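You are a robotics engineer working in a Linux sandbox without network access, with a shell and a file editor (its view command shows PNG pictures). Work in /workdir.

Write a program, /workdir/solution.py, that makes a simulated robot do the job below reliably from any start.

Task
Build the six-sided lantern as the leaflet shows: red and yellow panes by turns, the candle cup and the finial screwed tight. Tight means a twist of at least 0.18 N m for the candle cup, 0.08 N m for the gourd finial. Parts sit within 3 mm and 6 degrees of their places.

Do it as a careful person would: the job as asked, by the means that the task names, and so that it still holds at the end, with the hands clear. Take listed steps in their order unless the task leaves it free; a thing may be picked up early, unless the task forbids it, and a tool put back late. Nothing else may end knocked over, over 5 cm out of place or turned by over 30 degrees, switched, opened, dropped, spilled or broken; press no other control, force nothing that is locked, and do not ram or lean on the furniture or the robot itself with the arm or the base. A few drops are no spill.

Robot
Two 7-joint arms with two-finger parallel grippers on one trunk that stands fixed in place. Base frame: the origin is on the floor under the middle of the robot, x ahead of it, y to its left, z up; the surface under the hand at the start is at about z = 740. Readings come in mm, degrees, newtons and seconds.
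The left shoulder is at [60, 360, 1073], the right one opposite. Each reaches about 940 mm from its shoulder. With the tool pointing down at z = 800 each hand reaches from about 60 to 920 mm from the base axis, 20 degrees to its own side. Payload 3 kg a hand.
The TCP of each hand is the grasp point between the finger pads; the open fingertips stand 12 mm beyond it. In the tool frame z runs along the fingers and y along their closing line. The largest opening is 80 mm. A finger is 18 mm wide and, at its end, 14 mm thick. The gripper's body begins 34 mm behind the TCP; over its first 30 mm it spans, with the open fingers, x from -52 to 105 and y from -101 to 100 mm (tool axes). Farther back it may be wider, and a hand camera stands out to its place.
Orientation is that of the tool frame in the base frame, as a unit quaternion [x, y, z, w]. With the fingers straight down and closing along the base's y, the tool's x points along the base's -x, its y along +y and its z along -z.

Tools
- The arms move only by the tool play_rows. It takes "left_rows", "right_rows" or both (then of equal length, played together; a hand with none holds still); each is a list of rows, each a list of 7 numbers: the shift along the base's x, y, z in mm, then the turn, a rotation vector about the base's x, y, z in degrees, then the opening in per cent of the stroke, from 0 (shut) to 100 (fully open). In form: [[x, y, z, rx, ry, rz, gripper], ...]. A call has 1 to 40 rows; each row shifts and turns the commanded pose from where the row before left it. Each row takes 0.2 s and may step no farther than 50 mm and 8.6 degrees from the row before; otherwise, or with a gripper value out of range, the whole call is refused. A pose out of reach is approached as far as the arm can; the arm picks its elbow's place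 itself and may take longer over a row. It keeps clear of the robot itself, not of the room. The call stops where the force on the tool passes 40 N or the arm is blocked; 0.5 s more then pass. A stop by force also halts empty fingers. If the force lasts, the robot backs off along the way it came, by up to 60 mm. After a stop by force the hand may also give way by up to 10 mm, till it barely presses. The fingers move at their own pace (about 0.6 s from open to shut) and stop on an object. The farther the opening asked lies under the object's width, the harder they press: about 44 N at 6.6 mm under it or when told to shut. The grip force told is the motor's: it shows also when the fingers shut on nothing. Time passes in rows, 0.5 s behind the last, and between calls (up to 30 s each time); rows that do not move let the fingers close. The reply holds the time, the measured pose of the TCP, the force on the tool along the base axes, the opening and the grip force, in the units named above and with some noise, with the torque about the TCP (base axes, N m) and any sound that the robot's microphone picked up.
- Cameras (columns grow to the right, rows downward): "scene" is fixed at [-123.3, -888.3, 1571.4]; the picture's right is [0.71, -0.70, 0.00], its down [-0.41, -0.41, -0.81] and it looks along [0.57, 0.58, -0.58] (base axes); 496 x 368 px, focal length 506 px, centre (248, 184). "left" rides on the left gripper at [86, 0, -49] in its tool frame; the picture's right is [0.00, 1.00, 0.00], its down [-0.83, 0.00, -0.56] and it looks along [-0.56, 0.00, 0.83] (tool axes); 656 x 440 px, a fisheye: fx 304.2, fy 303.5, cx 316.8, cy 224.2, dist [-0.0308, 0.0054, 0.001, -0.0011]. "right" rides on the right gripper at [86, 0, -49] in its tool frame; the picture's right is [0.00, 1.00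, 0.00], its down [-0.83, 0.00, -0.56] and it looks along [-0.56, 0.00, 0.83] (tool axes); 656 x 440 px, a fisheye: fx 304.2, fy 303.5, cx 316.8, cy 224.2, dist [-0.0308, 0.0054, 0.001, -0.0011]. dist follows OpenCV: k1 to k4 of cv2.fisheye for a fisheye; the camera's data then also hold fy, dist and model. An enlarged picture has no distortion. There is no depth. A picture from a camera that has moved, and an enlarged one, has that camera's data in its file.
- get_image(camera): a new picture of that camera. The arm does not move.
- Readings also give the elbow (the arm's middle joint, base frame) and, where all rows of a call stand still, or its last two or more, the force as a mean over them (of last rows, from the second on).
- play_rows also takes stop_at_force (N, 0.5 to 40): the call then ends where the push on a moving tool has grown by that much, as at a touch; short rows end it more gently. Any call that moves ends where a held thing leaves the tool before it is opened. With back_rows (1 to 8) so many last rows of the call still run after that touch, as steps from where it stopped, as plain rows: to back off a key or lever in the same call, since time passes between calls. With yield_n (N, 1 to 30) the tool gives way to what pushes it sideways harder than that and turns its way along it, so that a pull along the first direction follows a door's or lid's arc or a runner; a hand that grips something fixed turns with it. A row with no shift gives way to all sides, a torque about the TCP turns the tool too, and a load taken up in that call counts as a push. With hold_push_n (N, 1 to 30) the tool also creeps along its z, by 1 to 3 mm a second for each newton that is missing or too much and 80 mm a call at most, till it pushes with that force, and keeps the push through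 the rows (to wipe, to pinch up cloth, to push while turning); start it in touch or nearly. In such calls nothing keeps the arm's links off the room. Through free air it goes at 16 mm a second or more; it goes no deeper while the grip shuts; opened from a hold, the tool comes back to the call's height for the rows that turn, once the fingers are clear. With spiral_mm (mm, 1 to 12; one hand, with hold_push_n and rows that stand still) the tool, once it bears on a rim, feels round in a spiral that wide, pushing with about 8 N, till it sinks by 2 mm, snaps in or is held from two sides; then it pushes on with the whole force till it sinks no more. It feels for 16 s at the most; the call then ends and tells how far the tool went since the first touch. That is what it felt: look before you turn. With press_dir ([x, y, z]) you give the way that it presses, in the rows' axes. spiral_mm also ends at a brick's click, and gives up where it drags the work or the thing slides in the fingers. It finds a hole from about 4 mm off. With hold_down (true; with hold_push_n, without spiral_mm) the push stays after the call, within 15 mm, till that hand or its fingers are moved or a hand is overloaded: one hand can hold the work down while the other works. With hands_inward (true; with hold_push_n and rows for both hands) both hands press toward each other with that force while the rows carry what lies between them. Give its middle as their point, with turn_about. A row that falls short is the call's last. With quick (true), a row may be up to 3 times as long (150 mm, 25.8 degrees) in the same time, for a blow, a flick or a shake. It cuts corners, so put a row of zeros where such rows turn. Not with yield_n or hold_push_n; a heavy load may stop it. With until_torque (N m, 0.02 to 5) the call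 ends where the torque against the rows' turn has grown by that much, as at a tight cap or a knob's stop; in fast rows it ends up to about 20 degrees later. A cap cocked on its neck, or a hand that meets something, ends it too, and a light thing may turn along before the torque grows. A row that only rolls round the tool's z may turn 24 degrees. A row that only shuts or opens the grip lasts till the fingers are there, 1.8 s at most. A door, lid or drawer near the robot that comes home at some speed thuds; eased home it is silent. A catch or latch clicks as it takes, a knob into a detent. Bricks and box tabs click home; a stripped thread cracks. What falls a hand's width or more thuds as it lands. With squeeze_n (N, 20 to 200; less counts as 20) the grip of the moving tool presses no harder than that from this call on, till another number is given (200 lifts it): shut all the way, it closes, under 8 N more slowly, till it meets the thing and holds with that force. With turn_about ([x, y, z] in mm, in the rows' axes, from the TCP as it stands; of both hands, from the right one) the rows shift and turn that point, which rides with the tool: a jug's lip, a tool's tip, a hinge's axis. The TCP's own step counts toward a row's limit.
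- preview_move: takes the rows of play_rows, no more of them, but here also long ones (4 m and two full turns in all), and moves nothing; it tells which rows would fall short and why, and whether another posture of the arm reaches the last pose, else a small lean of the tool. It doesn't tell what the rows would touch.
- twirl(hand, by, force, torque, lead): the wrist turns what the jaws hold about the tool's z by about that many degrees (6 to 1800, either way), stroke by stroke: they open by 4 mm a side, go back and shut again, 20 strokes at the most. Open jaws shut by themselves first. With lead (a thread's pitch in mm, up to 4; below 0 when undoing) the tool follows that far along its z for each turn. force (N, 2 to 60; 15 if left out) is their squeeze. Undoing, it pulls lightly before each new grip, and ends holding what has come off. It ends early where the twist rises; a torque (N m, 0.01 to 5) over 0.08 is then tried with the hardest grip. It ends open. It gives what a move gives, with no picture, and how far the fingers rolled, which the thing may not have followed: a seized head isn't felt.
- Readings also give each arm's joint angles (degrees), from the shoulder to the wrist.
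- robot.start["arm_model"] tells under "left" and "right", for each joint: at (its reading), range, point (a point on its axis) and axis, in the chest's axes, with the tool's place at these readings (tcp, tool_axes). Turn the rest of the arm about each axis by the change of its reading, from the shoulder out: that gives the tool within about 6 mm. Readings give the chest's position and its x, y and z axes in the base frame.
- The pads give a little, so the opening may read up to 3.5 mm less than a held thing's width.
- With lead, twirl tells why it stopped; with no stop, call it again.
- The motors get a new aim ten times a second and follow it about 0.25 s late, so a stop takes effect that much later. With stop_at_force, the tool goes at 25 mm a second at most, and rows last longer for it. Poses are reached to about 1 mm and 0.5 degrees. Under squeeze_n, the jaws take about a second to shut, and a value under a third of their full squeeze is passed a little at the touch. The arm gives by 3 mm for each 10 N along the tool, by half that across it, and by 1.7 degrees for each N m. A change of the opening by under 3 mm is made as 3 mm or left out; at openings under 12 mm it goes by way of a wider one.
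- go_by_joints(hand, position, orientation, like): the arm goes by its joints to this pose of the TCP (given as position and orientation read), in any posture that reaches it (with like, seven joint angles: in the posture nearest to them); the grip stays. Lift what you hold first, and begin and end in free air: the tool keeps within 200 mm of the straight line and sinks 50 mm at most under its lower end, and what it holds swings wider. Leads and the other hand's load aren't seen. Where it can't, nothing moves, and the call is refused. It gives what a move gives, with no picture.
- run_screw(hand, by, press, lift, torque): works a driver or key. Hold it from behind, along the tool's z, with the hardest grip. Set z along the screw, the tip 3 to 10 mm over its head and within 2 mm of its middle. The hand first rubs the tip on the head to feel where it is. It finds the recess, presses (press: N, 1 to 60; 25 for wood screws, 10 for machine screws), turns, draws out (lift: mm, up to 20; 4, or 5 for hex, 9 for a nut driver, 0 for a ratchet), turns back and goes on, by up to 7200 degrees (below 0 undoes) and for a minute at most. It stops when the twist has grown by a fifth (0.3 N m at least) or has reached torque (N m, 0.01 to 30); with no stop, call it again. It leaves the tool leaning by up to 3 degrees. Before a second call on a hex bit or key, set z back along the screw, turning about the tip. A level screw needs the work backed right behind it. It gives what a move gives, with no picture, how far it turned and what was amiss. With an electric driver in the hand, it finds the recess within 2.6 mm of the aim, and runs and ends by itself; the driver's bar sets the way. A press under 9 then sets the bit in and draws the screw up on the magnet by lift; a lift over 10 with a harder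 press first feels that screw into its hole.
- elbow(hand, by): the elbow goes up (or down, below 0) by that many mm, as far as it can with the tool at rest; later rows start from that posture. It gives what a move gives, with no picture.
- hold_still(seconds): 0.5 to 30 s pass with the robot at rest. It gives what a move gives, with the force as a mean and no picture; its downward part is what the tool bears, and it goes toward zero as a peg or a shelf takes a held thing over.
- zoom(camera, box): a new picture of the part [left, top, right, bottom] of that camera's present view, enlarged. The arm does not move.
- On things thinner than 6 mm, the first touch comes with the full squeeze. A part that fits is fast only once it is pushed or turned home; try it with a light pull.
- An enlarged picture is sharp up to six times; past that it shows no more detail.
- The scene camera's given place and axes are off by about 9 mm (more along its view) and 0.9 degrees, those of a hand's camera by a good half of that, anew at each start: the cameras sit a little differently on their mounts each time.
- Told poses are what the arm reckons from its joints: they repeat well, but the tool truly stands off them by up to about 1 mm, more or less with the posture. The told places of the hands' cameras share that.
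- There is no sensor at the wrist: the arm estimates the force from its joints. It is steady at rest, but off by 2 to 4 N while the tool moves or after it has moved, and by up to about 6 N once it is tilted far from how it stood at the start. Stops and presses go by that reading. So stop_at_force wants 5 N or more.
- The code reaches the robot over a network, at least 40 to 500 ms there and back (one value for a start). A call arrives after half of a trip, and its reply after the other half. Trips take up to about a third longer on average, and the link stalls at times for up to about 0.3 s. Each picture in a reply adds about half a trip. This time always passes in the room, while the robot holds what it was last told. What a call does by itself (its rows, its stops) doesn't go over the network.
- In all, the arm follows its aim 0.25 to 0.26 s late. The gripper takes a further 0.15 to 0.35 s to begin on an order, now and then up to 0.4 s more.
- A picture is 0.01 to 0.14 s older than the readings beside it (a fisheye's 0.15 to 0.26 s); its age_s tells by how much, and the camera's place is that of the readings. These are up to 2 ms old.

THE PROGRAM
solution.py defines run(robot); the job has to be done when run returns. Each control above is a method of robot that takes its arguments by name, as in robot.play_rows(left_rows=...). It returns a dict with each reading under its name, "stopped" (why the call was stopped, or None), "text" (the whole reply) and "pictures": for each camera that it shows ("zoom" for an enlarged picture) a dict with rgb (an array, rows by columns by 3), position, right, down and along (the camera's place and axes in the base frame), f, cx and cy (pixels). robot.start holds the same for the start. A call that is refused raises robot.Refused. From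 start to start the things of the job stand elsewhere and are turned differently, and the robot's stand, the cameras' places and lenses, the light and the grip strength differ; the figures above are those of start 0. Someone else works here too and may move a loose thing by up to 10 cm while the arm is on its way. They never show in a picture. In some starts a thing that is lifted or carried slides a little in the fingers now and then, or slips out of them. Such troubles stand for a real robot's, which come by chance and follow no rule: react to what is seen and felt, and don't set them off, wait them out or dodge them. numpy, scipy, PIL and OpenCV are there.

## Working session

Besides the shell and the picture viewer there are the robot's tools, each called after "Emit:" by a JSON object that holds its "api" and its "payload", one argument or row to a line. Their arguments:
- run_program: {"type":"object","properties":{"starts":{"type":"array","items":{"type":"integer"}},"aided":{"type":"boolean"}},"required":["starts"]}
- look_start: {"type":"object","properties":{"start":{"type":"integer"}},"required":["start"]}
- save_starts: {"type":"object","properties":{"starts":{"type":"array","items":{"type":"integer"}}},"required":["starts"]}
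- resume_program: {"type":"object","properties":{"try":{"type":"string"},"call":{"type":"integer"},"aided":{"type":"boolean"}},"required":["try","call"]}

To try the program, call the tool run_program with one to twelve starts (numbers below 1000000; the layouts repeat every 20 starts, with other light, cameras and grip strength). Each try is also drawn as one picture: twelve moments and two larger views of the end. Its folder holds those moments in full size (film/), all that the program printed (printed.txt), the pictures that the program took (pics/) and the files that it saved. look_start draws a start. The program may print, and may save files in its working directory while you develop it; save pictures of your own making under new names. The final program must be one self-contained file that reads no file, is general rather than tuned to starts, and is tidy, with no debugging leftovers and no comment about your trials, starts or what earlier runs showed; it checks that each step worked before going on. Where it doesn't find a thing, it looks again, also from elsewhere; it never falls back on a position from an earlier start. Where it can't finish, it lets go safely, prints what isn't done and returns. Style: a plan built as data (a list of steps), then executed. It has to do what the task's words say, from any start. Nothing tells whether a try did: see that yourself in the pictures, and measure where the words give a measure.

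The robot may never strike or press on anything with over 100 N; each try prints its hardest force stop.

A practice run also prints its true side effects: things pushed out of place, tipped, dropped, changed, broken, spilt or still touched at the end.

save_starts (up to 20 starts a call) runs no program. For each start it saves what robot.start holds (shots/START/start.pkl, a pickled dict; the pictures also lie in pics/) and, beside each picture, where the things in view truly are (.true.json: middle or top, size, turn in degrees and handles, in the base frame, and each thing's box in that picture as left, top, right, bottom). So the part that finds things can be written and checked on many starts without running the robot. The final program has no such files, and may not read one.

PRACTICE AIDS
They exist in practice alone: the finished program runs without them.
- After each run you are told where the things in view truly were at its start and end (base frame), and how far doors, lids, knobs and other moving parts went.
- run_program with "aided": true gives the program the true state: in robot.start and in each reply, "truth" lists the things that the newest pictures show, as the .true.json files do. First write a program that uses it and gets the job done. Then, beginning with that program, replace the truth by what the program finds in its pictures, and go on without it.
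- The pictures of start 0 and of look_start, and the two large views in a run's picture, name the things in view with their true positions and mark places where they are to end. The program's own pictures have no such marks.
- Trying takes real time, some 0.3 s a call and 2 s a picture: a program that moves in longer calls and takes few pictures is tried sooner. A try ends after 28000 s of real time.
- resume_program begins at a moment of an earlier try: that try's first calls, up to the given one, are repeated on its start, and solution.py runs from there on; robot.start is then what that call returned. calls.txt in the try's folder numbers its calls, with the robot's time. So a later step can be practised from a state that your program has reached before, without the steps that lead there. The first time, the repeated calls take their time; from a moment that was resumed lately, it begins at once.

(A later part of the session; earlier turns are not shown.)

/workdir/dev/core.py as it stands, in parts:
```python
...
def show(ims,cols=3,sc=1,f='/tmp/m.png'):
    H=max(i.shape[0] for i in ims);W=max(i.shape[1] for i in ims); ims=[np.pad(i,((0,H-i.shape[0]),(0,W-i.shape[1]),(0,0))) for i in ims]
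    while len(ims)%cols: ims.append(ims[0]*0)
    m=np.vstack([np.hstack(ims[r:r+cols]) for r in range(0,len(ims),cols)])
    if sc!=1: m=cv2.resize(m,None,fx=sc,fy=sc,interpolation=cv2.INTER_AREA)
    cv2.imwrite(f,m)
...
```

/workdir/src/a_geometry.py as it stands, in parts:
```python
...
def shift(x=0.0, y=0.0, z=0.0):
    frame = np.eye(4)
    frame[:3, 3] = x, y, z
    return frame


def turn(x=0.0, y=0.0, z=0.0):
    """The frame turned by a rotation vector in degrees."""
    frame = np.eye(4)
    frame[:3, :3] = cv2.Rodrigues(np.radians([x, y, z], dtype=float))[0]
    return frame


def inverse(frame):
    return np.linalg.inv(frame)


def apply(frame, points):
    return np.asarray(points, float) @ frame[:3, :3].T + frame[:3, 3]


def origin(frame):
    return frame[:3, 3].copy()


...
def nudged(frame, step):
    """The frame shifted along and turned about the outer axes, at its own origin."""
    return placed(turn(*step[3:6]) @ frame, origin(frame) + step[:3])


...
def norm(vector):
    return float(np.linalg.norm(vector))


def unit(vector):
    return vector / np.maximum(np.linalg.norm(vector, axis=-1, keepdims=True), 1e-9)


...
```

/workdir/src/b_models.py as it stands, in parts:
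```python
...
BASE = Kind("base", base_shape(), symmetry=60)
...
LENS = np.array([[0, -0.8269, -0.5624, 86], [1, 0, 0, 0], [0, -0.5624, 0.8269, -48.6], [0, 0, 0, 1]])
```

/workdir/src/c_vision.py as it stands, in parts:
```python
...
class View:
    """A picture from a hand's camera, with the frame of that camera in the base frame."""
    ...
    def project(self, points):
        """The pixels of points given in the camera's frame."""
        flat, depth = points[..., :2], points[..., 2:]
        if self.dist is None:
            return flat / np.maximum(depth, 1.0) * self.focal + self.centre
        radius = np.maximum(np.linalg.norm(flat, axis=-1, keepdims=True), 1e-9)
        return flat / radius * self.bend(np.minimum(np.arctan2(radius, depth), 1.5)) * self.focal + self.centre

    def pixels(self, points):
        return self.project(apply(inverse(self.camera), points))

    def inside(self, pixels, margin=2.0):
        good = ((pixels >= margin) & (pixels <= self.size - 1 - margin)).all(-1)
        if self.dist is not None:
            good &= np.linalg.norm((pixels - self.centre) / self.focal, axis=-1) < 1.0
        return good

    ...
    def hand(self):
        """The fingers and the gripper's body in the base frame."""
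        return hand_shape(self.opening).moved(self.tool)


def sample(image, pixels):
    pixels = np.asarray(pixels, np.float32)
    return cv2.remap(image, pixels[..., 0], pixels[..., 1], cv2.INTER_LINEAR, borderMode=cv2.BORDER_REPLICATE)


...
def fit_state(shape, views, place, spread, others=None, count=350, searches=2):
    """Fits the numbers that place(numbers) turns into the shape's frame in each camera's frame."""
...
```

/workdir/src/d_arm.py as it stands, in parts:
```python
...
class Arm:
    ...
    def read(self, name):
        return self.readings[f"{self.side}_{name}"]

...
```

Emit:
{"api": "run_program", "payload": {
  "starts": [22,45,66,28,33,54,36,79],
  "aided": true
}}

```text
start 22: the program ran to its end; ended at 40 s after 25 calls; force stops 0; side effects: none; picture: runs/016_start22/film.png
truly, at the start (base frame, mm): lantern base middle [481.0, -69.0, 763.0], turned 83.0 degrees; drip pan middle [529.0, -208.0, 746.0], turned -99.0 degrees; battery candle middle [633.0, -407.0, 775.0], turned -76.0 degrees; red lantern pane middle [693.0, 152.0, 806.0], turned -98.0 degrees; yellow lantern pane middle [758.0, 143.0, 806.0], turned -98.0 degrees; red lantern pane middle [683.0, 81.0, 806.0], turned -98.0 degrees; yellow lantern pane middle [748.0, 72.0, 806.0], turned -98.0 degrees; red lantern pane middle [738.0, 0.0, 806.0], turned -98.0 degrees; yellow lantern pane middle [673.0, 10.0, 806.0], turned -98.0 degrees; lantern roof middle [672.0, -244.0, 772.0], turned -3.0 degrees; candle cup middle [517.0, -331.0, 757.0], turned 35.0 degrees; gourd finial middle [538.0, -400.0, 753.0], turned -151.0 degrees; panel holder middle [710.0, 77.0, 750.0], turned -98.0 degrees; steel infuser middle [603.0, -530.0, 759.0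], turned -90.0 degrees; small pitcher middle [498.0, -560.0, 771.0], turned -110.0 degrees; small clay pot middle [703.0, -569.0, 765.0], turned -78.0 degrees
truly, at the end (base frame, mm): lantern base middle [481.0, -69.0, 763.0], turned 83.0 degrees; drip pan middle [529.0, -208.0, 746.0], turned -99.0 degrees; battery candle middle [633.0, -407.0, 775.0], turned -76.0 degrees; red lantern pane middle [693.0, 152.0, 806.0], turned -98.0 degrees; yellow lantern pane middle [758.0, 143.0, 806.0], turned -98.0 degrees; red lantern pane middle [683.0, 81.0, 806.0], turned -98.0 degrees; yellow lantern pane middle [748.0, 72.0, 806.0], turned -98.0 degrees; red lantern pane middle [738.0, 0.0, 806.0], turned -98.0 degrees; yellow lantern pane middle [673.0, 10.0, 806.0], turned -98.0 degrees; lantern roof middle [672.0, -244.0, 772.0], turned -3.0 degrees; candle cup middle [517.0, -331.0, 757.0], turned 35.0 degrees; gourd finial middle [538.0, -400.0, 753.0], turned -151.0 degrees; panel holder middle [710.0, 77.0, 750.0], turned -98.0 degrees; steel infuser middle [603.0, -530.0, 759.0], turned -90.0 degrees

start 45: the program ran to its end; ended at 42 s after 25 calls; force stops 0; side effects: none; picture: runs/016_start45/film.png
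truly, at the start (base frame, mm): lantern base middle [676.0, 43.0, 763.0], turned -92.0 degrees; drip pan middle [538.0, -86.0, 746.0], turned -90.0 degrees; battery candle middle [580.0, -335.0, 775.0], turned 112.0 degrees; red lantern pane middle [738.0, 337.0, 806.0], turned -125.0 degrees; yellow lantern pane middle [792.0, 299.0, 806.0], turned -125.0 degrees; red lantern pane middle [696.0, 278.0, 806.0], turned -125.0 degrees; yellow lantern pane middle [750.0, 240.0, 806.0], turned -125.0 degrees; red lantern pane middle [709.0, 181.0, 806.0], turned -125.0 degrees; yellow lantern pane middle [655.0, 219.0, 806.0], turned -125.0 degrees; lantern roof middle [732.0, -240.0, 772.0], turned 164.0 degrees; candle cup middle [590.0, -201.0, 757.0], turned 11.0 degrees; gourd finial middle [563.0, 11.0, 753.0], turned 121.0 degrees; panel holder middle [719.0, 262.0, 750.0], turned -125.0 degrees; small pitcher middle [548.0, -410.0, 771.0], turned -110.0 degrees; steel infuser middle [653.0, -380.0, 759.0], turned -90.0 degrees; clay pot lid middle [648.0, -465.0, 753.0], turned -90.0 degrees
truly, at the end (base frame, mm): lantern base middle [676.0, 43.0, 763.0], turned -92.0 degrees; drip pan middle [538.0, -86.0, 746.0], turned -90.0 degrees; battery candle middle [580.0, -335.0, 775.0], turned 112.0 degrees; red lantern pane middle [738.0, 337.0, 806.0], turned -125.0 degrees; yellow lantern pane middle [792.0, 299.0, 806.0], turned -125.0 degrees; red lantern pane middle [696.0, 278.0, 806.0], turned -125.0 degrees; yellow lantern pane middle [750.0, 240.0, 806.0], turned -125.0 degrees; red lantern pane middle [709.0, 181.0, 806.0], turned -125.0 degrees; yellow lantern pane middle [655.0, 219.0, 806.0], turned -125.0 degrees; lantern roof middle [732.0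, -240.0, 772.0], turned 164.0 degrees; candle cup middle [590.0, -201.0, 757.0], turned 11.0 degrees; gourd finial middle [563.0, 11.0, 753.0], turned 121.0 degrees; leaflet middle [944.0, 20.0, 873.0], turned -91.0 degrees; steel infuser middle [653.0, -380.0, 759.0], turned -90.0 degrees; panel holder middle [719.0, 262.0, 750.0], turned -125.0 degrees; small clay pot middle [753.0, -419.0, 765.0], turned -78.0 degrees

start 66: the program ran to its end; ended at 41 s after 23 calls; force stops 0; side effects: none; picture: runs/016_start66/film.png
truly, at the start (base frame, mm): lantern base middle [745.0, -142.0, 763.0], turned 179.0 degrees; drip pan middle [665.0, -260.0, 746.0], turned -103.0 degrees; battery candle middle [507.0, -492.0, 775.0], turned 107.0 degrees; red lantern pane middle [555.0, 139.0, 806.0], turned -87.0 degrees; yellow lantern pane middle [621.0, 142.0, 806.0], turned -87.0 degrees; red lantern pane middle [558.0, 67.0, 806.0], turned -87.0 degrees; yellow lantern pane middle [624.0, 70.0, 806.0], turned -87.0 degrees; red lantern pane middle [628.0, -2.0, 806.0], turned -87.0 degrees; yellow lantern pane middle [562.0, -5.0, 806.0], turned -87.0 degrees; lantern roof middle [764.0, -415.0, 772.0], turned 170.0 degrees; candle cup middle [558.0, -415.0, 757.0], turned -90.0 degrees; gourd finial middle [517.0, -346.0, 753.0], turned -81.0 degrees; panel holder middle [586.0, 68.0, 750.0], turned -87.0 degrees
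truly, at the end (base frame, mm): lantern base middle [745.0, -142.0, 763.0], turned 179.0 degrees; drip pan middle [665.0, -260.0, 746.0], turned -103.0 degrees; battery candle middle [507.0, -492.0, 775.0], turned 107.0 degrees; red lantern pane middle [555.0, 139.0, 806.0], turned -87.0 degrees; yellow lantern pane middle [621.0, 142.0, 806.0], turned -87.0 degrees; red lantern pane middle [558.0, 67.0, 806.0], turned -87.0 degrees; yellow lantern pane middle [624.0, 70.0, 806.0], turned -87.0 degrees; red lantern pane middle [628.0, -2.0, 806.0], turned -87.0 degrees; yellow lantern pane middle [562.0, -5.0, 806.0], turned -87.0 degrees; lantern roof middle [764.0, -415.0, 772.0], turned 170.0 degrees; candle cup middle [558.0, -415.0, 757.0], turned -90.0 degrees; gourd finial middle [517.0, -346.0, 753.0], turned -81.0 degrees; leaflet middle [980.0, -194.0, 873.0], turned -86.0 degrees; steel infuser middle [653.0, -580.0, 759.0], turned -90.0 degrees; small clay pot middle [753.0, -619.0, 765.0], turned -78.0 degrees

start 28: the program ran to its end; ended at 33 s after 26 calls; force stops 0; side effects: none; picture: runs/016_start28/film.png
truly, at the start (base frame, mm): lantern base middle [482.0, 7.0, 763.0], turned 89.0 degrees; drip pan middle [493.0, -180.0, 746.0], turned -87.0 degrees; battery candle middle [403.0, -139.0, 775.0], turned -58.0 degrees; red lantern pane middle [656.0, 256.0, 806.0], turned -98.0 degrees; yellow lantern pane middle [722.0, 247.0, 806.0], turned -98.0 degrees; red lantern pane middle [646.0, 185.0, 806.0], turned -98.0 degrees; yellow lantern pane middle [711.0, 176.0, 806.0], turned -98.0 degrees; red lantern pane middle [701.0, 105.0, 806.0], turned -98.0 degrees; yellow lantern pane middle [636.0, 114.0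, 806.0], turned -98.0 degrees; lantern roof middle [638.0, -52.0, 772.0], turned -96.0 degrees; candle cup middle [574.0, -183.0, 757.0], turned 41.0 degrees; gourd finial middle [419.0, -212.0, 753.0], turned -177.0 degrees; leaflet middle [853.0, 55.0, 873.0], turned -89.0 degrees; panel holder middle [673.0, 181.0, 750.0], turned -98.0 degrees; steel infuser middle [553.0, -430.0, 759.0], turned -90.0 degrees; small clay pot middle [653.0, -469.0, 765.0], turned -78.0 degrees
truly, at the end (base frame, mm): lantern base middle [482.0, 7.0, 763.0], turned 89.0 degrees; drip pan middle [493.0, -180.0, 746.0], turned -87.0 degrees; battery candle middle [403.0, -139.0, 775.0], turned -58.0 degrees; red lantern pane middle [656.0, 256.0, 806.0], turned -98.0 degrees; yellow lantern pane middle [722.0, 247.0, 806.0], turned -98.0 degrees; red lantern pane middle [646.0, 185.0, 806.0], turned -98.0 degrees; yellow lantern pane middle [711.0, 176.0, 806.0], turned -98.0 degrees; red lantern pane middle [701.0, 105.0, 806.0], turned -98.0 degrees; yellow lantern pane middle [636.0, 114.0, 806.0], turned -98.0 degrees; lantern roof middle [638.0, -52.0, 772.0], turned -96.0 degrees; candle cup middle [574.0, -183.0, 757.0], turned 41.0 degrees; gourd finial middle [419.0, -212.0, 753.0], turned -177.0 degrees; steel infuser middle [553.0, -430.0, 759.0], turned -90.0 degrees; panel holder middle [673.0, 181.0, 750.0], turned -98.0 degrees; leaflet middle [853.0, 55.0, 873.0], turned -89.0 degrees

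start 33: the program ran to its end; ended at 41 s after 25 calls; force stops 0; side effects: none; picture: runs/016_start33/film.png
truly, at the start (base frame, mm): lantern base middle [539.0, -127.0, 763.0], turned -94.0 degrees; drip pan middle [400.0, -125.0, 746.0], turned -127.0 degrees; battery candle middle [406.0, -380.0, 775.0], turned 13.0 degrees; red lantern pane middle [434.0, 188.0, 806.0], turned -87.0 degrees; yellow lantern pane middle [500.0, 192.0, 806.0], turned -87.0 degrees; red lantern pane middle [439.0, 116.0, 806.0], turned -87.0 degrees; yellow lantern pane middle [504.0, 120.0, 806.0], turned -87.0 degrees; red lantern pane middle [509.0, 48.0, 806.0], turned -87.0 degrees; yellow lantern pane middle [443.0, 44.0, 806.0], turned -87.0 degrees; lantern roof middle [598.0, -346.0, 772.0], turned 2.0 degrees; candle cup middle [352.0, -343.0, 757.0], turned 58.0 degrees; gourd finial middle [335.0, -260.0, 759.0], turned -73.0 degrees; panel holder middle [466.0, 117.0, 750.0], turned -87.0 degrees; steel infuser middle [503.0, -530.0, 759.0], turned -90.0 degrees; small pitcher middle [398.0, -560.0, 771.0], turned -110.0 degrees; small clay pot middle [603.0, -569.0, 765.0], turned -78.0 degrees
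truly, at the end (base frame, mm): lantern base middle [539.0, -127.0, 763.0], turned -94.0 degrees; drip pan middle [400.0, -125.0, 746.0], turned -127.0 degrees; battery candle middle [406.0, -380.0, 775.0], turned 13.0 degrees; red lantern pane middle [434.0, 188.0, 806.0], turned -87.0 degrees; yellow lantern pane middle [500.0, 192.0, 806.0], turned -87.0 degrees; red lantern pane middle [439.0, 116.0, 806.0], turned -87.0 degrees; yellow lantern pane middle [504.0, 120.0, 806.0], turned -87.0 degrees; red lantern pane middle [509.0, 48.0, 806.0], turned -87.0 degrees; yellow lantern pane middle [443.0, 44.0, 806.0], turned -87.0 degrees; lantern roof middle [598.0, -346.0, 772.0], turned 2.0 degrees; candle cup middle [352.0, -343.0, 757.0], turned 58.0 degrees; gourd finial middle [335.0, -260.0, 759.0], turned -73.0 degrees; leaflet middle [826.0, -221.0, 873.0], turned -83.0 degrees; steel infuser middle [503.0, -530.0, 759.0], turned -90.0 degrees; small clay pot middle [603.0, -569.0, 765.0], turned -78.0 degrees; small pitcher middle [398.0, -560.0, 771.0], turned -110.0 degrees

start 54: the program ran to its end; ended at 30 s after 26 calls; force stops 0; side effects: none; picture: runs/016_start54/film.png
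truly, at the start (base frame, mm): lantern base middle [557.0, -38.0, 763.0], turned -90.0 degrees; drip pan middle [416.0, -31.0, 746.0], turned -117.0 degrees; battery candle middle [343.0, -317.0, 775.0], turned 122.0 degrees; red lantern pane middle [381.0, 255.0, 806.0], turned -82.0 degrees; yellow lantern pane middle [446.0, 264.0, 806.0], turned -82.0 degrees; red lantern pane middle [391.0, 183.0, 806.0], turned -82.0 degrees; yellow lantern pane middle [456.0, 193.0, 806.0], turned -82.0 degrees; red lantern pane middle [467.0, 121.0, 806.0], turned -82.0 degrees; yellow lantern pane middle [401.0, 112.0, 806.0], turned -82.0 degrees; lantern roof middle [584.0, -252.0, 772.0], turned 4.0 degrees; candle cup middle [342.0, -102.0, 757.0], turned -112.0 degrees; gourd finial middle [423.0, -219.0, 753.0], turned -91.0 degrees; panel holder middle [418.0, 187.0, 750.0], turned -82.0 degrees; leaflet middle [798.0, 19.0, 873.0], turned -91.0 degrees; steel infuser middle [503.0, -430.0, 759.0], turned -90.0 degrees; small clay pot middle [603.0, -469.0, 765.0], turned -78.0 degrees
truly, at the end (base frame, mm): lantern base middle [557.0, -38.0, 763.0], turned -90.0 degrees; drip pan middle [416.0, -31.0, 746.0], turned -117.0 degrees; battery candle middle [343.0, -317.0, 775.0], turned 122.0 degrees; red lantern pane middle [381.0, 255.0, 806.0], turned -82.0 degrees; yellow lantern pane middle [446.0, 264.0, 806.0], turned -82.0 degrees; red lantern pane middle [391.0, 183.0, 806.0], turned -82.0 degrees; yellow lantern pane middle [456.0, 193.0, 806.0], turned -82.0 degrees; red lantern pane middle [467.0, 121.0, 806.0], turned -82.0 degrees; yellow lantern pane middle [401.0, 112.0, 806.0], turned -82.0 degrees; lantern roof middle [584.0, -252.0, 772.0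], turned 4.0 degrees; candle cup middle [342.0, -102.0, 757.0], turned -112.0 degrees; gourd finial middle [423.0, -219.0, 753.0], turned -91.0 degrees; leaflet middle [798.0, 19.0, 873.0], turned -91.0 degrees; steel infuser middle [503.0, -430.0, 759.0], turned -90.0 degrees; small clay pot middle [603.0, -469.0, 765.0], turned -78.0 degrees

start 36: the program ran to its end; ended at 40 s after 25 calls; force stops 0; side effects: none; picture: runs/016_start36/film.png
truly, at the start (base frame, mm): lantern base middle [697.0, -25.0, 763.0], turned -3.0 degrees; drip pan middle [515.0, -58.0, 746.0], turned -102.0 degrees; battery candle middle [536.0, -377.0, 775.0], turned 107.0 degrees; red lantern pane middle [604.0, 271.0, 806.0], turned -64.0 degrees; yellow lantern pane middle [663.0, 300.0, 806.0], turned -64.0 degrees; red lantern pane middle [635.0, 206.0, 806.0], turned -64.0 degrees; yellow lantern pane middle [695.0, 235.0, 806.0], turned -64.0 degrees; red lantern pane middle [726.0, 171.0, 806.0], turned -64.0 degrees; yellow lantern pane middle [667.0, 142.0, 806.0], turned -64.0 degrees; lantern roof middle [684.0, -200.0, 772.0], turned 180.0 degrees; candle cup middle [714.0, -337.0, 757.0], turned 58.0 degrees; gourd finial middle [500.0, -207.0, 753.0], turned 1.0 degrees; panel holder middle [660.0, 218.0, 750.0], turned -64.0 degrees; steel infuser middle [653.0, -430.0, 759.0], turned -90.0 degrees; small pitcher middle [548.0, -460.0, 771.0], turned -110.0 degrees; leaflet middle [940.0, -13.0, 873.0], turned -105.0 degrees
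truly, at the end (base frame, mm): lantern base middle [697.0, -25.0, 763.0], turned -3.0 degrees; drip pan middle [515.0, -58.0, 746.0], turned -102.0 degrees; battery candle middle [536.0, -377.0, 775.0], turned 107.0 degrees; red lantern pane middle [604.0, 271.0, 806.0], turned -64.0 degrees; yellow lantern pane middle [663.0, 300.0, 806.0], turned -64.0 degrees; red lantern pane middle [635.0, 206.0, 806.0], turned -64.0 degrees; yellow lantern pane middle [695.0, 235.0, 806.0], turned -64.0 degrees; red lantern pane middle [726.0, 171.0, 806.0], turned -64.0 degrees; yellow lantern pane middle [667.0, 142.0, 806.0], turned -64.0 degrees; lantern roof middle [684.0, -200.0, 772.0], turned 180.0 degrees; candle cup middle [714.0, -337.0, 757.0], turned 58.0 degrees; gourd finial middle [500.0, -207.0, 753.0], turned 1.0 degrees; leaflet middle [940.0, -13.0, 873.0], turned -105.0 degrees; steel infuser middle [653.0, -430.0, 759.0], turned -90.0 degrees; small clay pot middle [753.0, -469.0, 765.0], turned -78.0 degrees; small pitcher middle [548.0, -460.0, 771.0], turned -110.0 degrees

start 79: the program ran to its end; ended at 41 s after 26 calls; force stops 0; side effects: none; picture: runs/016_start79/film.png
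truly, at the start (base frame, mm): lantern base middle [691.0, -88.0, 763.0], turned 155.0 degrees; drip pan middle [532.0, -156.0, 746.0], turned -140.0 degrees; battery candle middle [547.0, -365.0, 775.0], turned 111.0 degrees; red lantern pane middle [636.0, 256.0, 806.0], turned -100.0 degrees; yellow lantern pane middle [701.0, 244.0, 806.0], turned -100.0 degrees; red lantern pane middle [623.0, 185.0, 806.0], turned -100.0 degrees; yellow lantern pane middle [688.0, 173.0, 806.0], turned -100.0 degrees; red lantern pane middle [675.0, 102.0, 806.0], turned -100.0 degrees; yellow lantern pane middle [610.0, 114.0, 806.0], turned -100.0 degrees; lantern roof middle [727.0, -369.0, 772.0], turned -2.0 degrees; candle cup middle [653.0, -248.0, 757.0], turned -2.0 degrees; gourd finial middle [458.0, -134.0, 753.0], turned -158.0 degrees; panel holder middle [650.0, 180.0, 750.0], turned -100.0 degrees; steel infuser middle [603.0, -480.0, 759.0], turned -90.0 degrees; small clay pot middle [703.0, -519.0, 765.0], turned -78.0 degrees; small pitcher middle [498.0, -510.0, 771.0], turned -110.0 degrees
truly, at the end (base frame, mm): lantern base middle [691.0, -88.0, 763.0], turned 155.0 degrees; drip pan middle [532.0, -156.0, 746.0], turned -140.0 degrees; battery candle middle [547.0, -365.0, 775.0], turned 111.0 degrees; red lantern pane middle [636.0, 256.0, 806.0], turned -100.0 degrees; yellow lantern pane middle [701.0, 244.0, 806.0], turned -100.0 degrees; red lantern pane middle [623.0, 185.0, 806.0], turned -100.0 degrees; yellow lantern pane middle [688.0, 173.0, 806.0], turned -100.0 degrees; red lantern pane middle [675.0, 102.0, 806.0], turned -100.0 degrees; yellow lantern pane middle [610.0, 114.0, 806.0], turned -100.0 degrees; lantern roof middle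 [727.0, -369.0, 772.0], turned -2.0 degrees; candle cup middle [653.0, -248.0, 757.0], turned -2.0 degrees; gourd finial middle [458.0, -134.0, 753.0], turned -158.0 degrees; leaflet middle [930.0, -122.0, 873.0], turned -89.0 degrees; steel infuser middle [603.0, -480.0, 759.0], turned -90.0 degrees; small clay pot middle [703.0, -519.0, 765.0], turned -78.0 degrees
```

```bash
cd /workdir; cat > /tmp/v.py <<'EOF'
exec(open('/workdir/dev/core.py').read())
ims=[]
for r in ['015_start3','015_start11']:
    L=pickle.load(open(f'/workdir/runs/{r}/log.pkl','rb'))
    ims+=[(255*(p['rgb'][:,:,::-1]/255.)**.75).astype('u1') for p in L['wide']]+[cv2.resize((255*(L['calib'][0]['rgb'][:,:,::-1]/255.)**.75).astype('u1'),(440,440))]
    print([ (t['name'],t['centre'],t['size'],t['yaw']) for t in L['truth'].values() if not any(n in t['name'] for n in ('pane','lantern','pan','candle','finial'))])
show(ims,3,.72)
EOF
python3 /tmp/v.py
```

```text
[('leaflet', [911.0, -192.0, 873.0], [420.0, 193.0, 265.0], -88.0), ('steel infuser', [603.0, -580.0, 759.0], [48.0, 48.0, 39.0], -90.0), ('small clay pot', [703.0, -619.0, 765.0], [101.0, 58.0, 50.0], -78.0), ('small pitcher', [498.0, -610.0, 771.0], [54.0, 54.0, 62.0], -110.0), ('clay pot lid', [598.0, -665.0, 753.0], [48.0, 48.0, 26.0], -90.0), ('tasting cup', [478.0, -720.0, 756.0], [46.0, 46.0, 32.0], -90.0)]
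[('steel infuser', [703.0, -480.0, 759.0], [48.0, 48.0, 39.0], -90.0), ('small clay pot', [803.0, -519.0, 765.0], [101.0, 58.0, 50.0], -78.0), ('small pitcher', [598.0, -510.0, 771.0], [54.0, 54.0, 62.0], -110.0), ('clay pot lid', [698.0, -565.0, 753.0], [48.0, 48.0, 26.0], -90.0), ('leaflet', [1025.0, 15.0, 873.0], [420.0, 193.0, 265.0], -82.0), ('tasting cup', [578.0, -620.0, 756.0], [46.0, 46.0, 32.0], -90.0), ('tasting cup', [573.0, -710.0, 756.0], [46.0, 46.0, 32.0], -90.0)]
```

View /tmp/m.png

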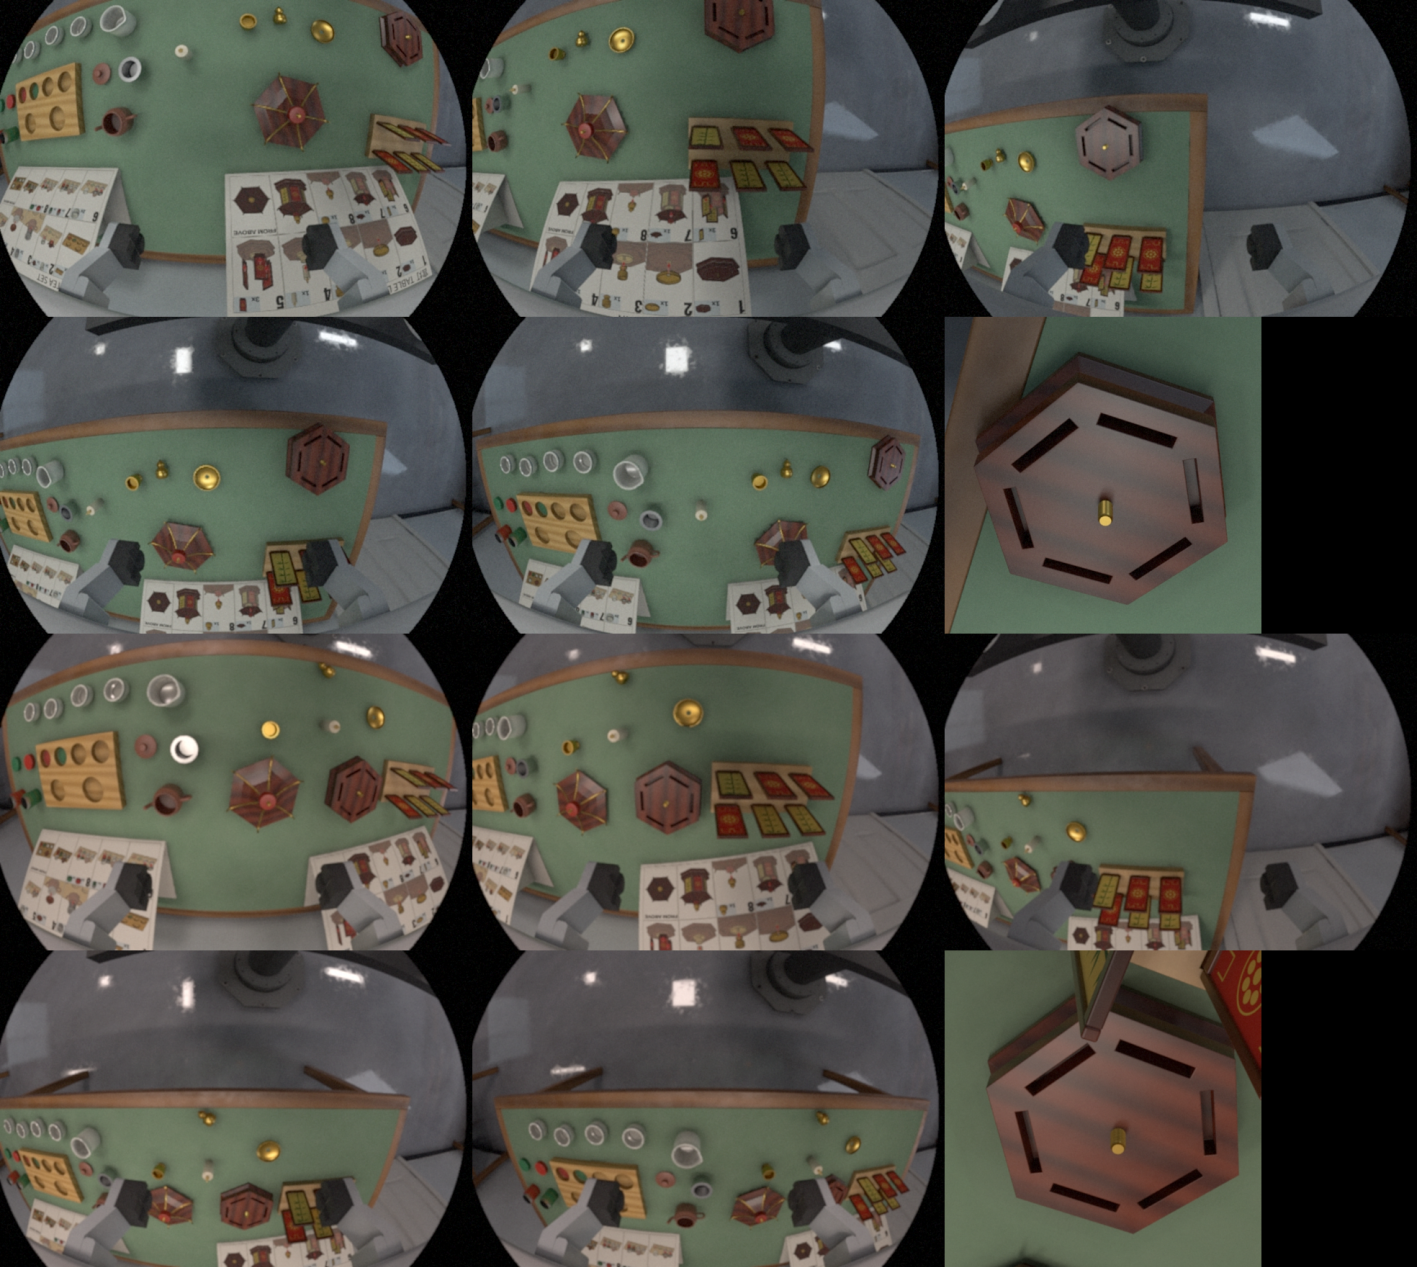

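```bash
cd /workdir; cat > dev/surv.py <<'EOF'
exec(open('/workdir/dev/core.py').read())
RUNS=sorted(glob.glob('/workdir/runs/01[56]_*'))
def load(r):
    L=pickle.load(open(r+'/log.pkl','rb'))
    T={}
    for t in L['truth'].values():
        l=T.setdefault(t['name'],[])
        if not any(np.hypot(*(np.array(t['centre'][:2])-u['centre'][:2]))<10 for u in l): l.append(t)
    return L,T
def V(p,m=LENS): return View(p,p['tool']@m,p['tool'],p['opening'])
def tpose(t): return shift(t['centre'][0],t['centre'][1],740)@turn(z=t['yaw'])
def mount_of(L,T):
    B=tpose(T['lantern base'][0]); Vs=[V(p) for p in L['calib']]
    f=fit_state(BASE.shape,Vs,lambda x:[inverse(v.camera@nudged(np.eye(4),x[6:]))@nudged(B,x[:6]) for v in Vs],[1,1,0,0,0,1,4,4,6,.7,.7,.7],searches=4)
    return LENS@nudged(np.eye(4),f.state[6:]),f
EOF
cat > /tmp/v.py <<'EOF'
exec(open('/workdir/dev/surv.py').read())
ims=[]
for r in RUNS:
    L,T=load(r); m,f=mount_of(L,T)
    v=V(L['wide'][3],m); s=v.soft+4; ch=np.log(s[...,[0,2]]/s[...,1:2]); g=(ch<-.12).all(-1)&(s[...,1]>30)
    c0=np.median(ch[g],0); out=[]
    for n,z in [('lantern base',32),('drip pan',6),('candle cup',25),('gourd finial',14),('battery candle',45),('panel holder',20),('lantern roof',20)]:
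        t=T[n][0]; pts=np.array(t['centre'][:2]+[740+z])+np.random.uniform(-1,1,(200,3))*[1,1,0]*min(t['size'][:2])*.28
        u=v.pixels(pts)[None]; c=np.median(sample(ch,u)[0],0)-c0; l=np.median(sample(s[...,1],u)[0])/np.median(s[g][:,1]); out.append('%s %.2f %.2f %.1f'%(n.split()[1][:4],*c,l))
    print(r[-8:],f.state[6:].round(1),'%.2f'%f.support,c0.round(2),ch[g].std(0).round(3),int(np.median(s[g][:,1])),' | '.join(out))
EOF
python3 /tmp/v.py
```

```text
_start11 [-2.5  1.7  7.3 -0.4 -0.4 -0.1] 0.77 [-0.14 -0.28] [0.022 0.021] 94 base 0.83 0.03 0.4 | pan 0.45 -0.59 1.1 | cup 0.54 -0.86 0.6 | fini 0.46 -0.67 0.7 | cand 0.28 0.07 1.5 | hold 0.26 0.16 0.2 | roof 0.71 -0.06 0.5
_start20 [ 3.2 -0.   2.   0.1  0.3 -0.1] 0.84 [-0.26 -0.23] [0.034 0.026] 80 base 0.80 0.07 0.5 | pan 0.48 -0.63 1.7 | cup 0.48 -0.64 1.8 | fini 0.43 -0.61 0.9 | cand 0.29 0.08 1.6 | hold 0.49 -0.16 0.8 | roof 0.75 0.03 0.5
5_start3 [ 4.   5.7  2.   0.9 -0.3  0.4] 0.73 [-0.25 -0.24] [0.03  0.024] 90 base 0.82 0.09 0.3 | pan 0.45 -0.58 1.8 | cup 0.51 -0.68 1.1 | fini 0.45 -0.76 0.6 | cand 0.30 0.07 1.6 | hold 0.23 0.17 0.2 | roof 0.72 0.03 0.4
_start44 [-4.8 -0.9 -4.8  0.4 -0.2  0.3] 0.74 [-0.22 -0.23] [0.027 0.02 ] 77 base 0.79 0.10 0.3 | pan 0.48 -0.62 1.4 | cup 0.53 -0.71 0.9 | fini 0.44 -0.70 0.7 | cand 0.29 0.08 1.6 | hold 1.00 -0.20 0.3 | roof 0.78 0.00 0.4
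_start22 [ 0.   0.4  0.5 -0.1 -0.   0.1] 0.81 [-0.28 -0.21] [0.031 0.025] 90 base 0.59 0.14 0.5 | pan 0.45 -0.57 1.7 | cup 0.50 -0.63 1.4 | fini 0.41 -0.65 0.7 | cand 0.29 0.08 1.7 | hold 0.18 0.28 0.2 | roof 0.79 0.04 0.5
_start28 [-4.5  3.6  3.6  0.3  0.1  0.4] 0.83 [-0.23 -0.24] [0.032 0.023] 90 base 0.76 0.08 0.4 | pan 0.46 -0.60 1.8 | cup 0.52 -0.69 1.0 | fini 0.46 -0.71 0.6 | cand 0.31 0.01 0.9 | hold 0.48 -0.47 0.7 | roof 0.74 0.04 0.4
_start33 [ 1.1  4.1 14.9 -0.2  0.4  0.2] 0.77 [-0.27 -0.23] [0.031 0.022] 73 base 0.67 0.13 0.5 | pan 0.49 -0.71 0.6 | cup 0.51 -0.69 1.1 | fini 0.43 -0.63 0.8 | cand 0.31 0.07 1.7 | hold 0.48 -0.14 0.7 | roof 0.79 0.03 0.4
_start36 [-4.4  4.1 -0.7  0.4 -0.3  0. ] 0.79 [-0.24 -0.22] [0.035 0.026] 88 base 0.80 0.05 0.4 | pan 0.46 -0.58 1.1 | cup 0.49 -0.64 0.6 | fini 0.45 -0.65 0.8 | cand 0.30 0.07 1.6 | hold 1.28 -0.24 0.3 | roof 0.74 -0.02 0.5
_start45 [ 1.7  4.6 14.   0.9 -0.2 -0.7] 0.82 [-0.25 -0.22] [0.039 0.028] 83 base 0.79 0.07 0.4 | pan 0.48 -0.62 1.2 | cup 0.52 -0.67 1.0 | fini 0.45 -0.69 0.8 | cand 0.29 0.07 1.6 | hold 0.47 -0.16 0.8 | roof 0.72 0.01 0.5
_start54 [-4.6  4.9  7.6  0.6  0.5 -0.2] 0.82 [-0.23 -0.25] [0.027 0.023] 84 base 0.77 0.08 0.5 | pan 0.47 -0.64 1.1 | cup 0.51 -0.70 1.0 | fini 0.47 -0.71 0.6 | cand 0.29 0.08 1.4 | hold 0.46 -0.18 0.8 | roof 0.82 0.03 0.4
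_start66 [ 1.6  3.5  2.1  0.3  0.  -0. ] 0.80 [-0.18 -0.27] [0.02 0.02] 89 base 0.82 0.04 0.4 | pan 0.46 -0.64 1.0 | cup 0.51 -0.71 0.8 | fini 0.43 -0.67 0.8 | cand 0.28 0.08 1.5 | hold 0.56 -0.30 0.4 | roof 0.21 0.25 0.3
_start79 [-1.4  5.1  6.3 -0.3 -0.5 -0.4] 0.82 [-0.26 -0.18] [0.032 0.022] 77 base 0.81 0.07 0.4 | pan 0.47 -0.59 1.6 | cup 0.55 -0.81 0.7 | fini 0.45 -0.69 0.6 | cand 0.29 0.09 1.8 | hold 0.46 -0.50 0.6 | roof 0.51 0.14 0.4
```

```bash
cd /workdir; cat > /tmp/v.py <<'EOF'
exec(open('/workdir/dev/surv.py').read())
def hull_mask(v,pts):
    m=np.zeros(v.rgb.shape[:2],'u1'); cv2.fillConvexPoly(m,cv2.convexHull(np.rint(v.pixels(pts)).astype(np.int32)),1); return m
ims=[]
X,Y=np.meshgrid(np.arange(200,1200,3.),np.arange(-900,500,3.),indexing='ij'); G=np.dstack([X,Y,X*0+740])
for r in [RUNS[i] for i in (0,2,6,8)]:
    L,T=load(r); m,f=mount_of(L,T); felt=0;col=0;W=0
    for p in L['wide']:
        v=V(p,m); s=v.soft+4; ch=np.log(s[...,[0,2]]/s[...,1:2]); g=(ch<-.1).all(-1)&(s[...,1]>30); c0=np.median(ch[g],0)
        F=(np.linalg.norm(ch-c0,axis=2)<.16).astype('f4')
        hm=np.zeros(F.shape,'f4'); h=v.hand()
        for tri in h.corners[h.faces]: 
            P=apply(inverse(v.camera),np.linspace(tri,np.roll(tri,1,0),8).reshape(-1,3)); P=P[P[:,2]>5]
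            if len(P)>2: cv2.fillConvexPoly(hm,cv2.convexHull(np.rint(v.project(P)).astype(np.int32)),1)
        u=v.pixels(G); ok=v.inside(u)*(1-sample(hm,u)); felt=np.maximum(felt,sample(F,u)*ok)
        w=ok*(-unit(G-origin(v.camera))[...,2])**16; col=col+sample(v.rgb,u)*w[...,None]; W=W+w
    ims+=[(255*(col/(W[...,None]+1e-20)/255)[::-1,::-1,::-1]**.75).astype('u1'),np.dstack([felt[::-1,::-1]*255]*3).astype('u1')]
ims.append((v.rgb[:,:,::-1]*(1+hm[...,None])).clip(0,255).astype('u1')[107:,100:567])
show(ims,3)
EOF
python3 /tmp/v.py
```

```text
(no output)
```

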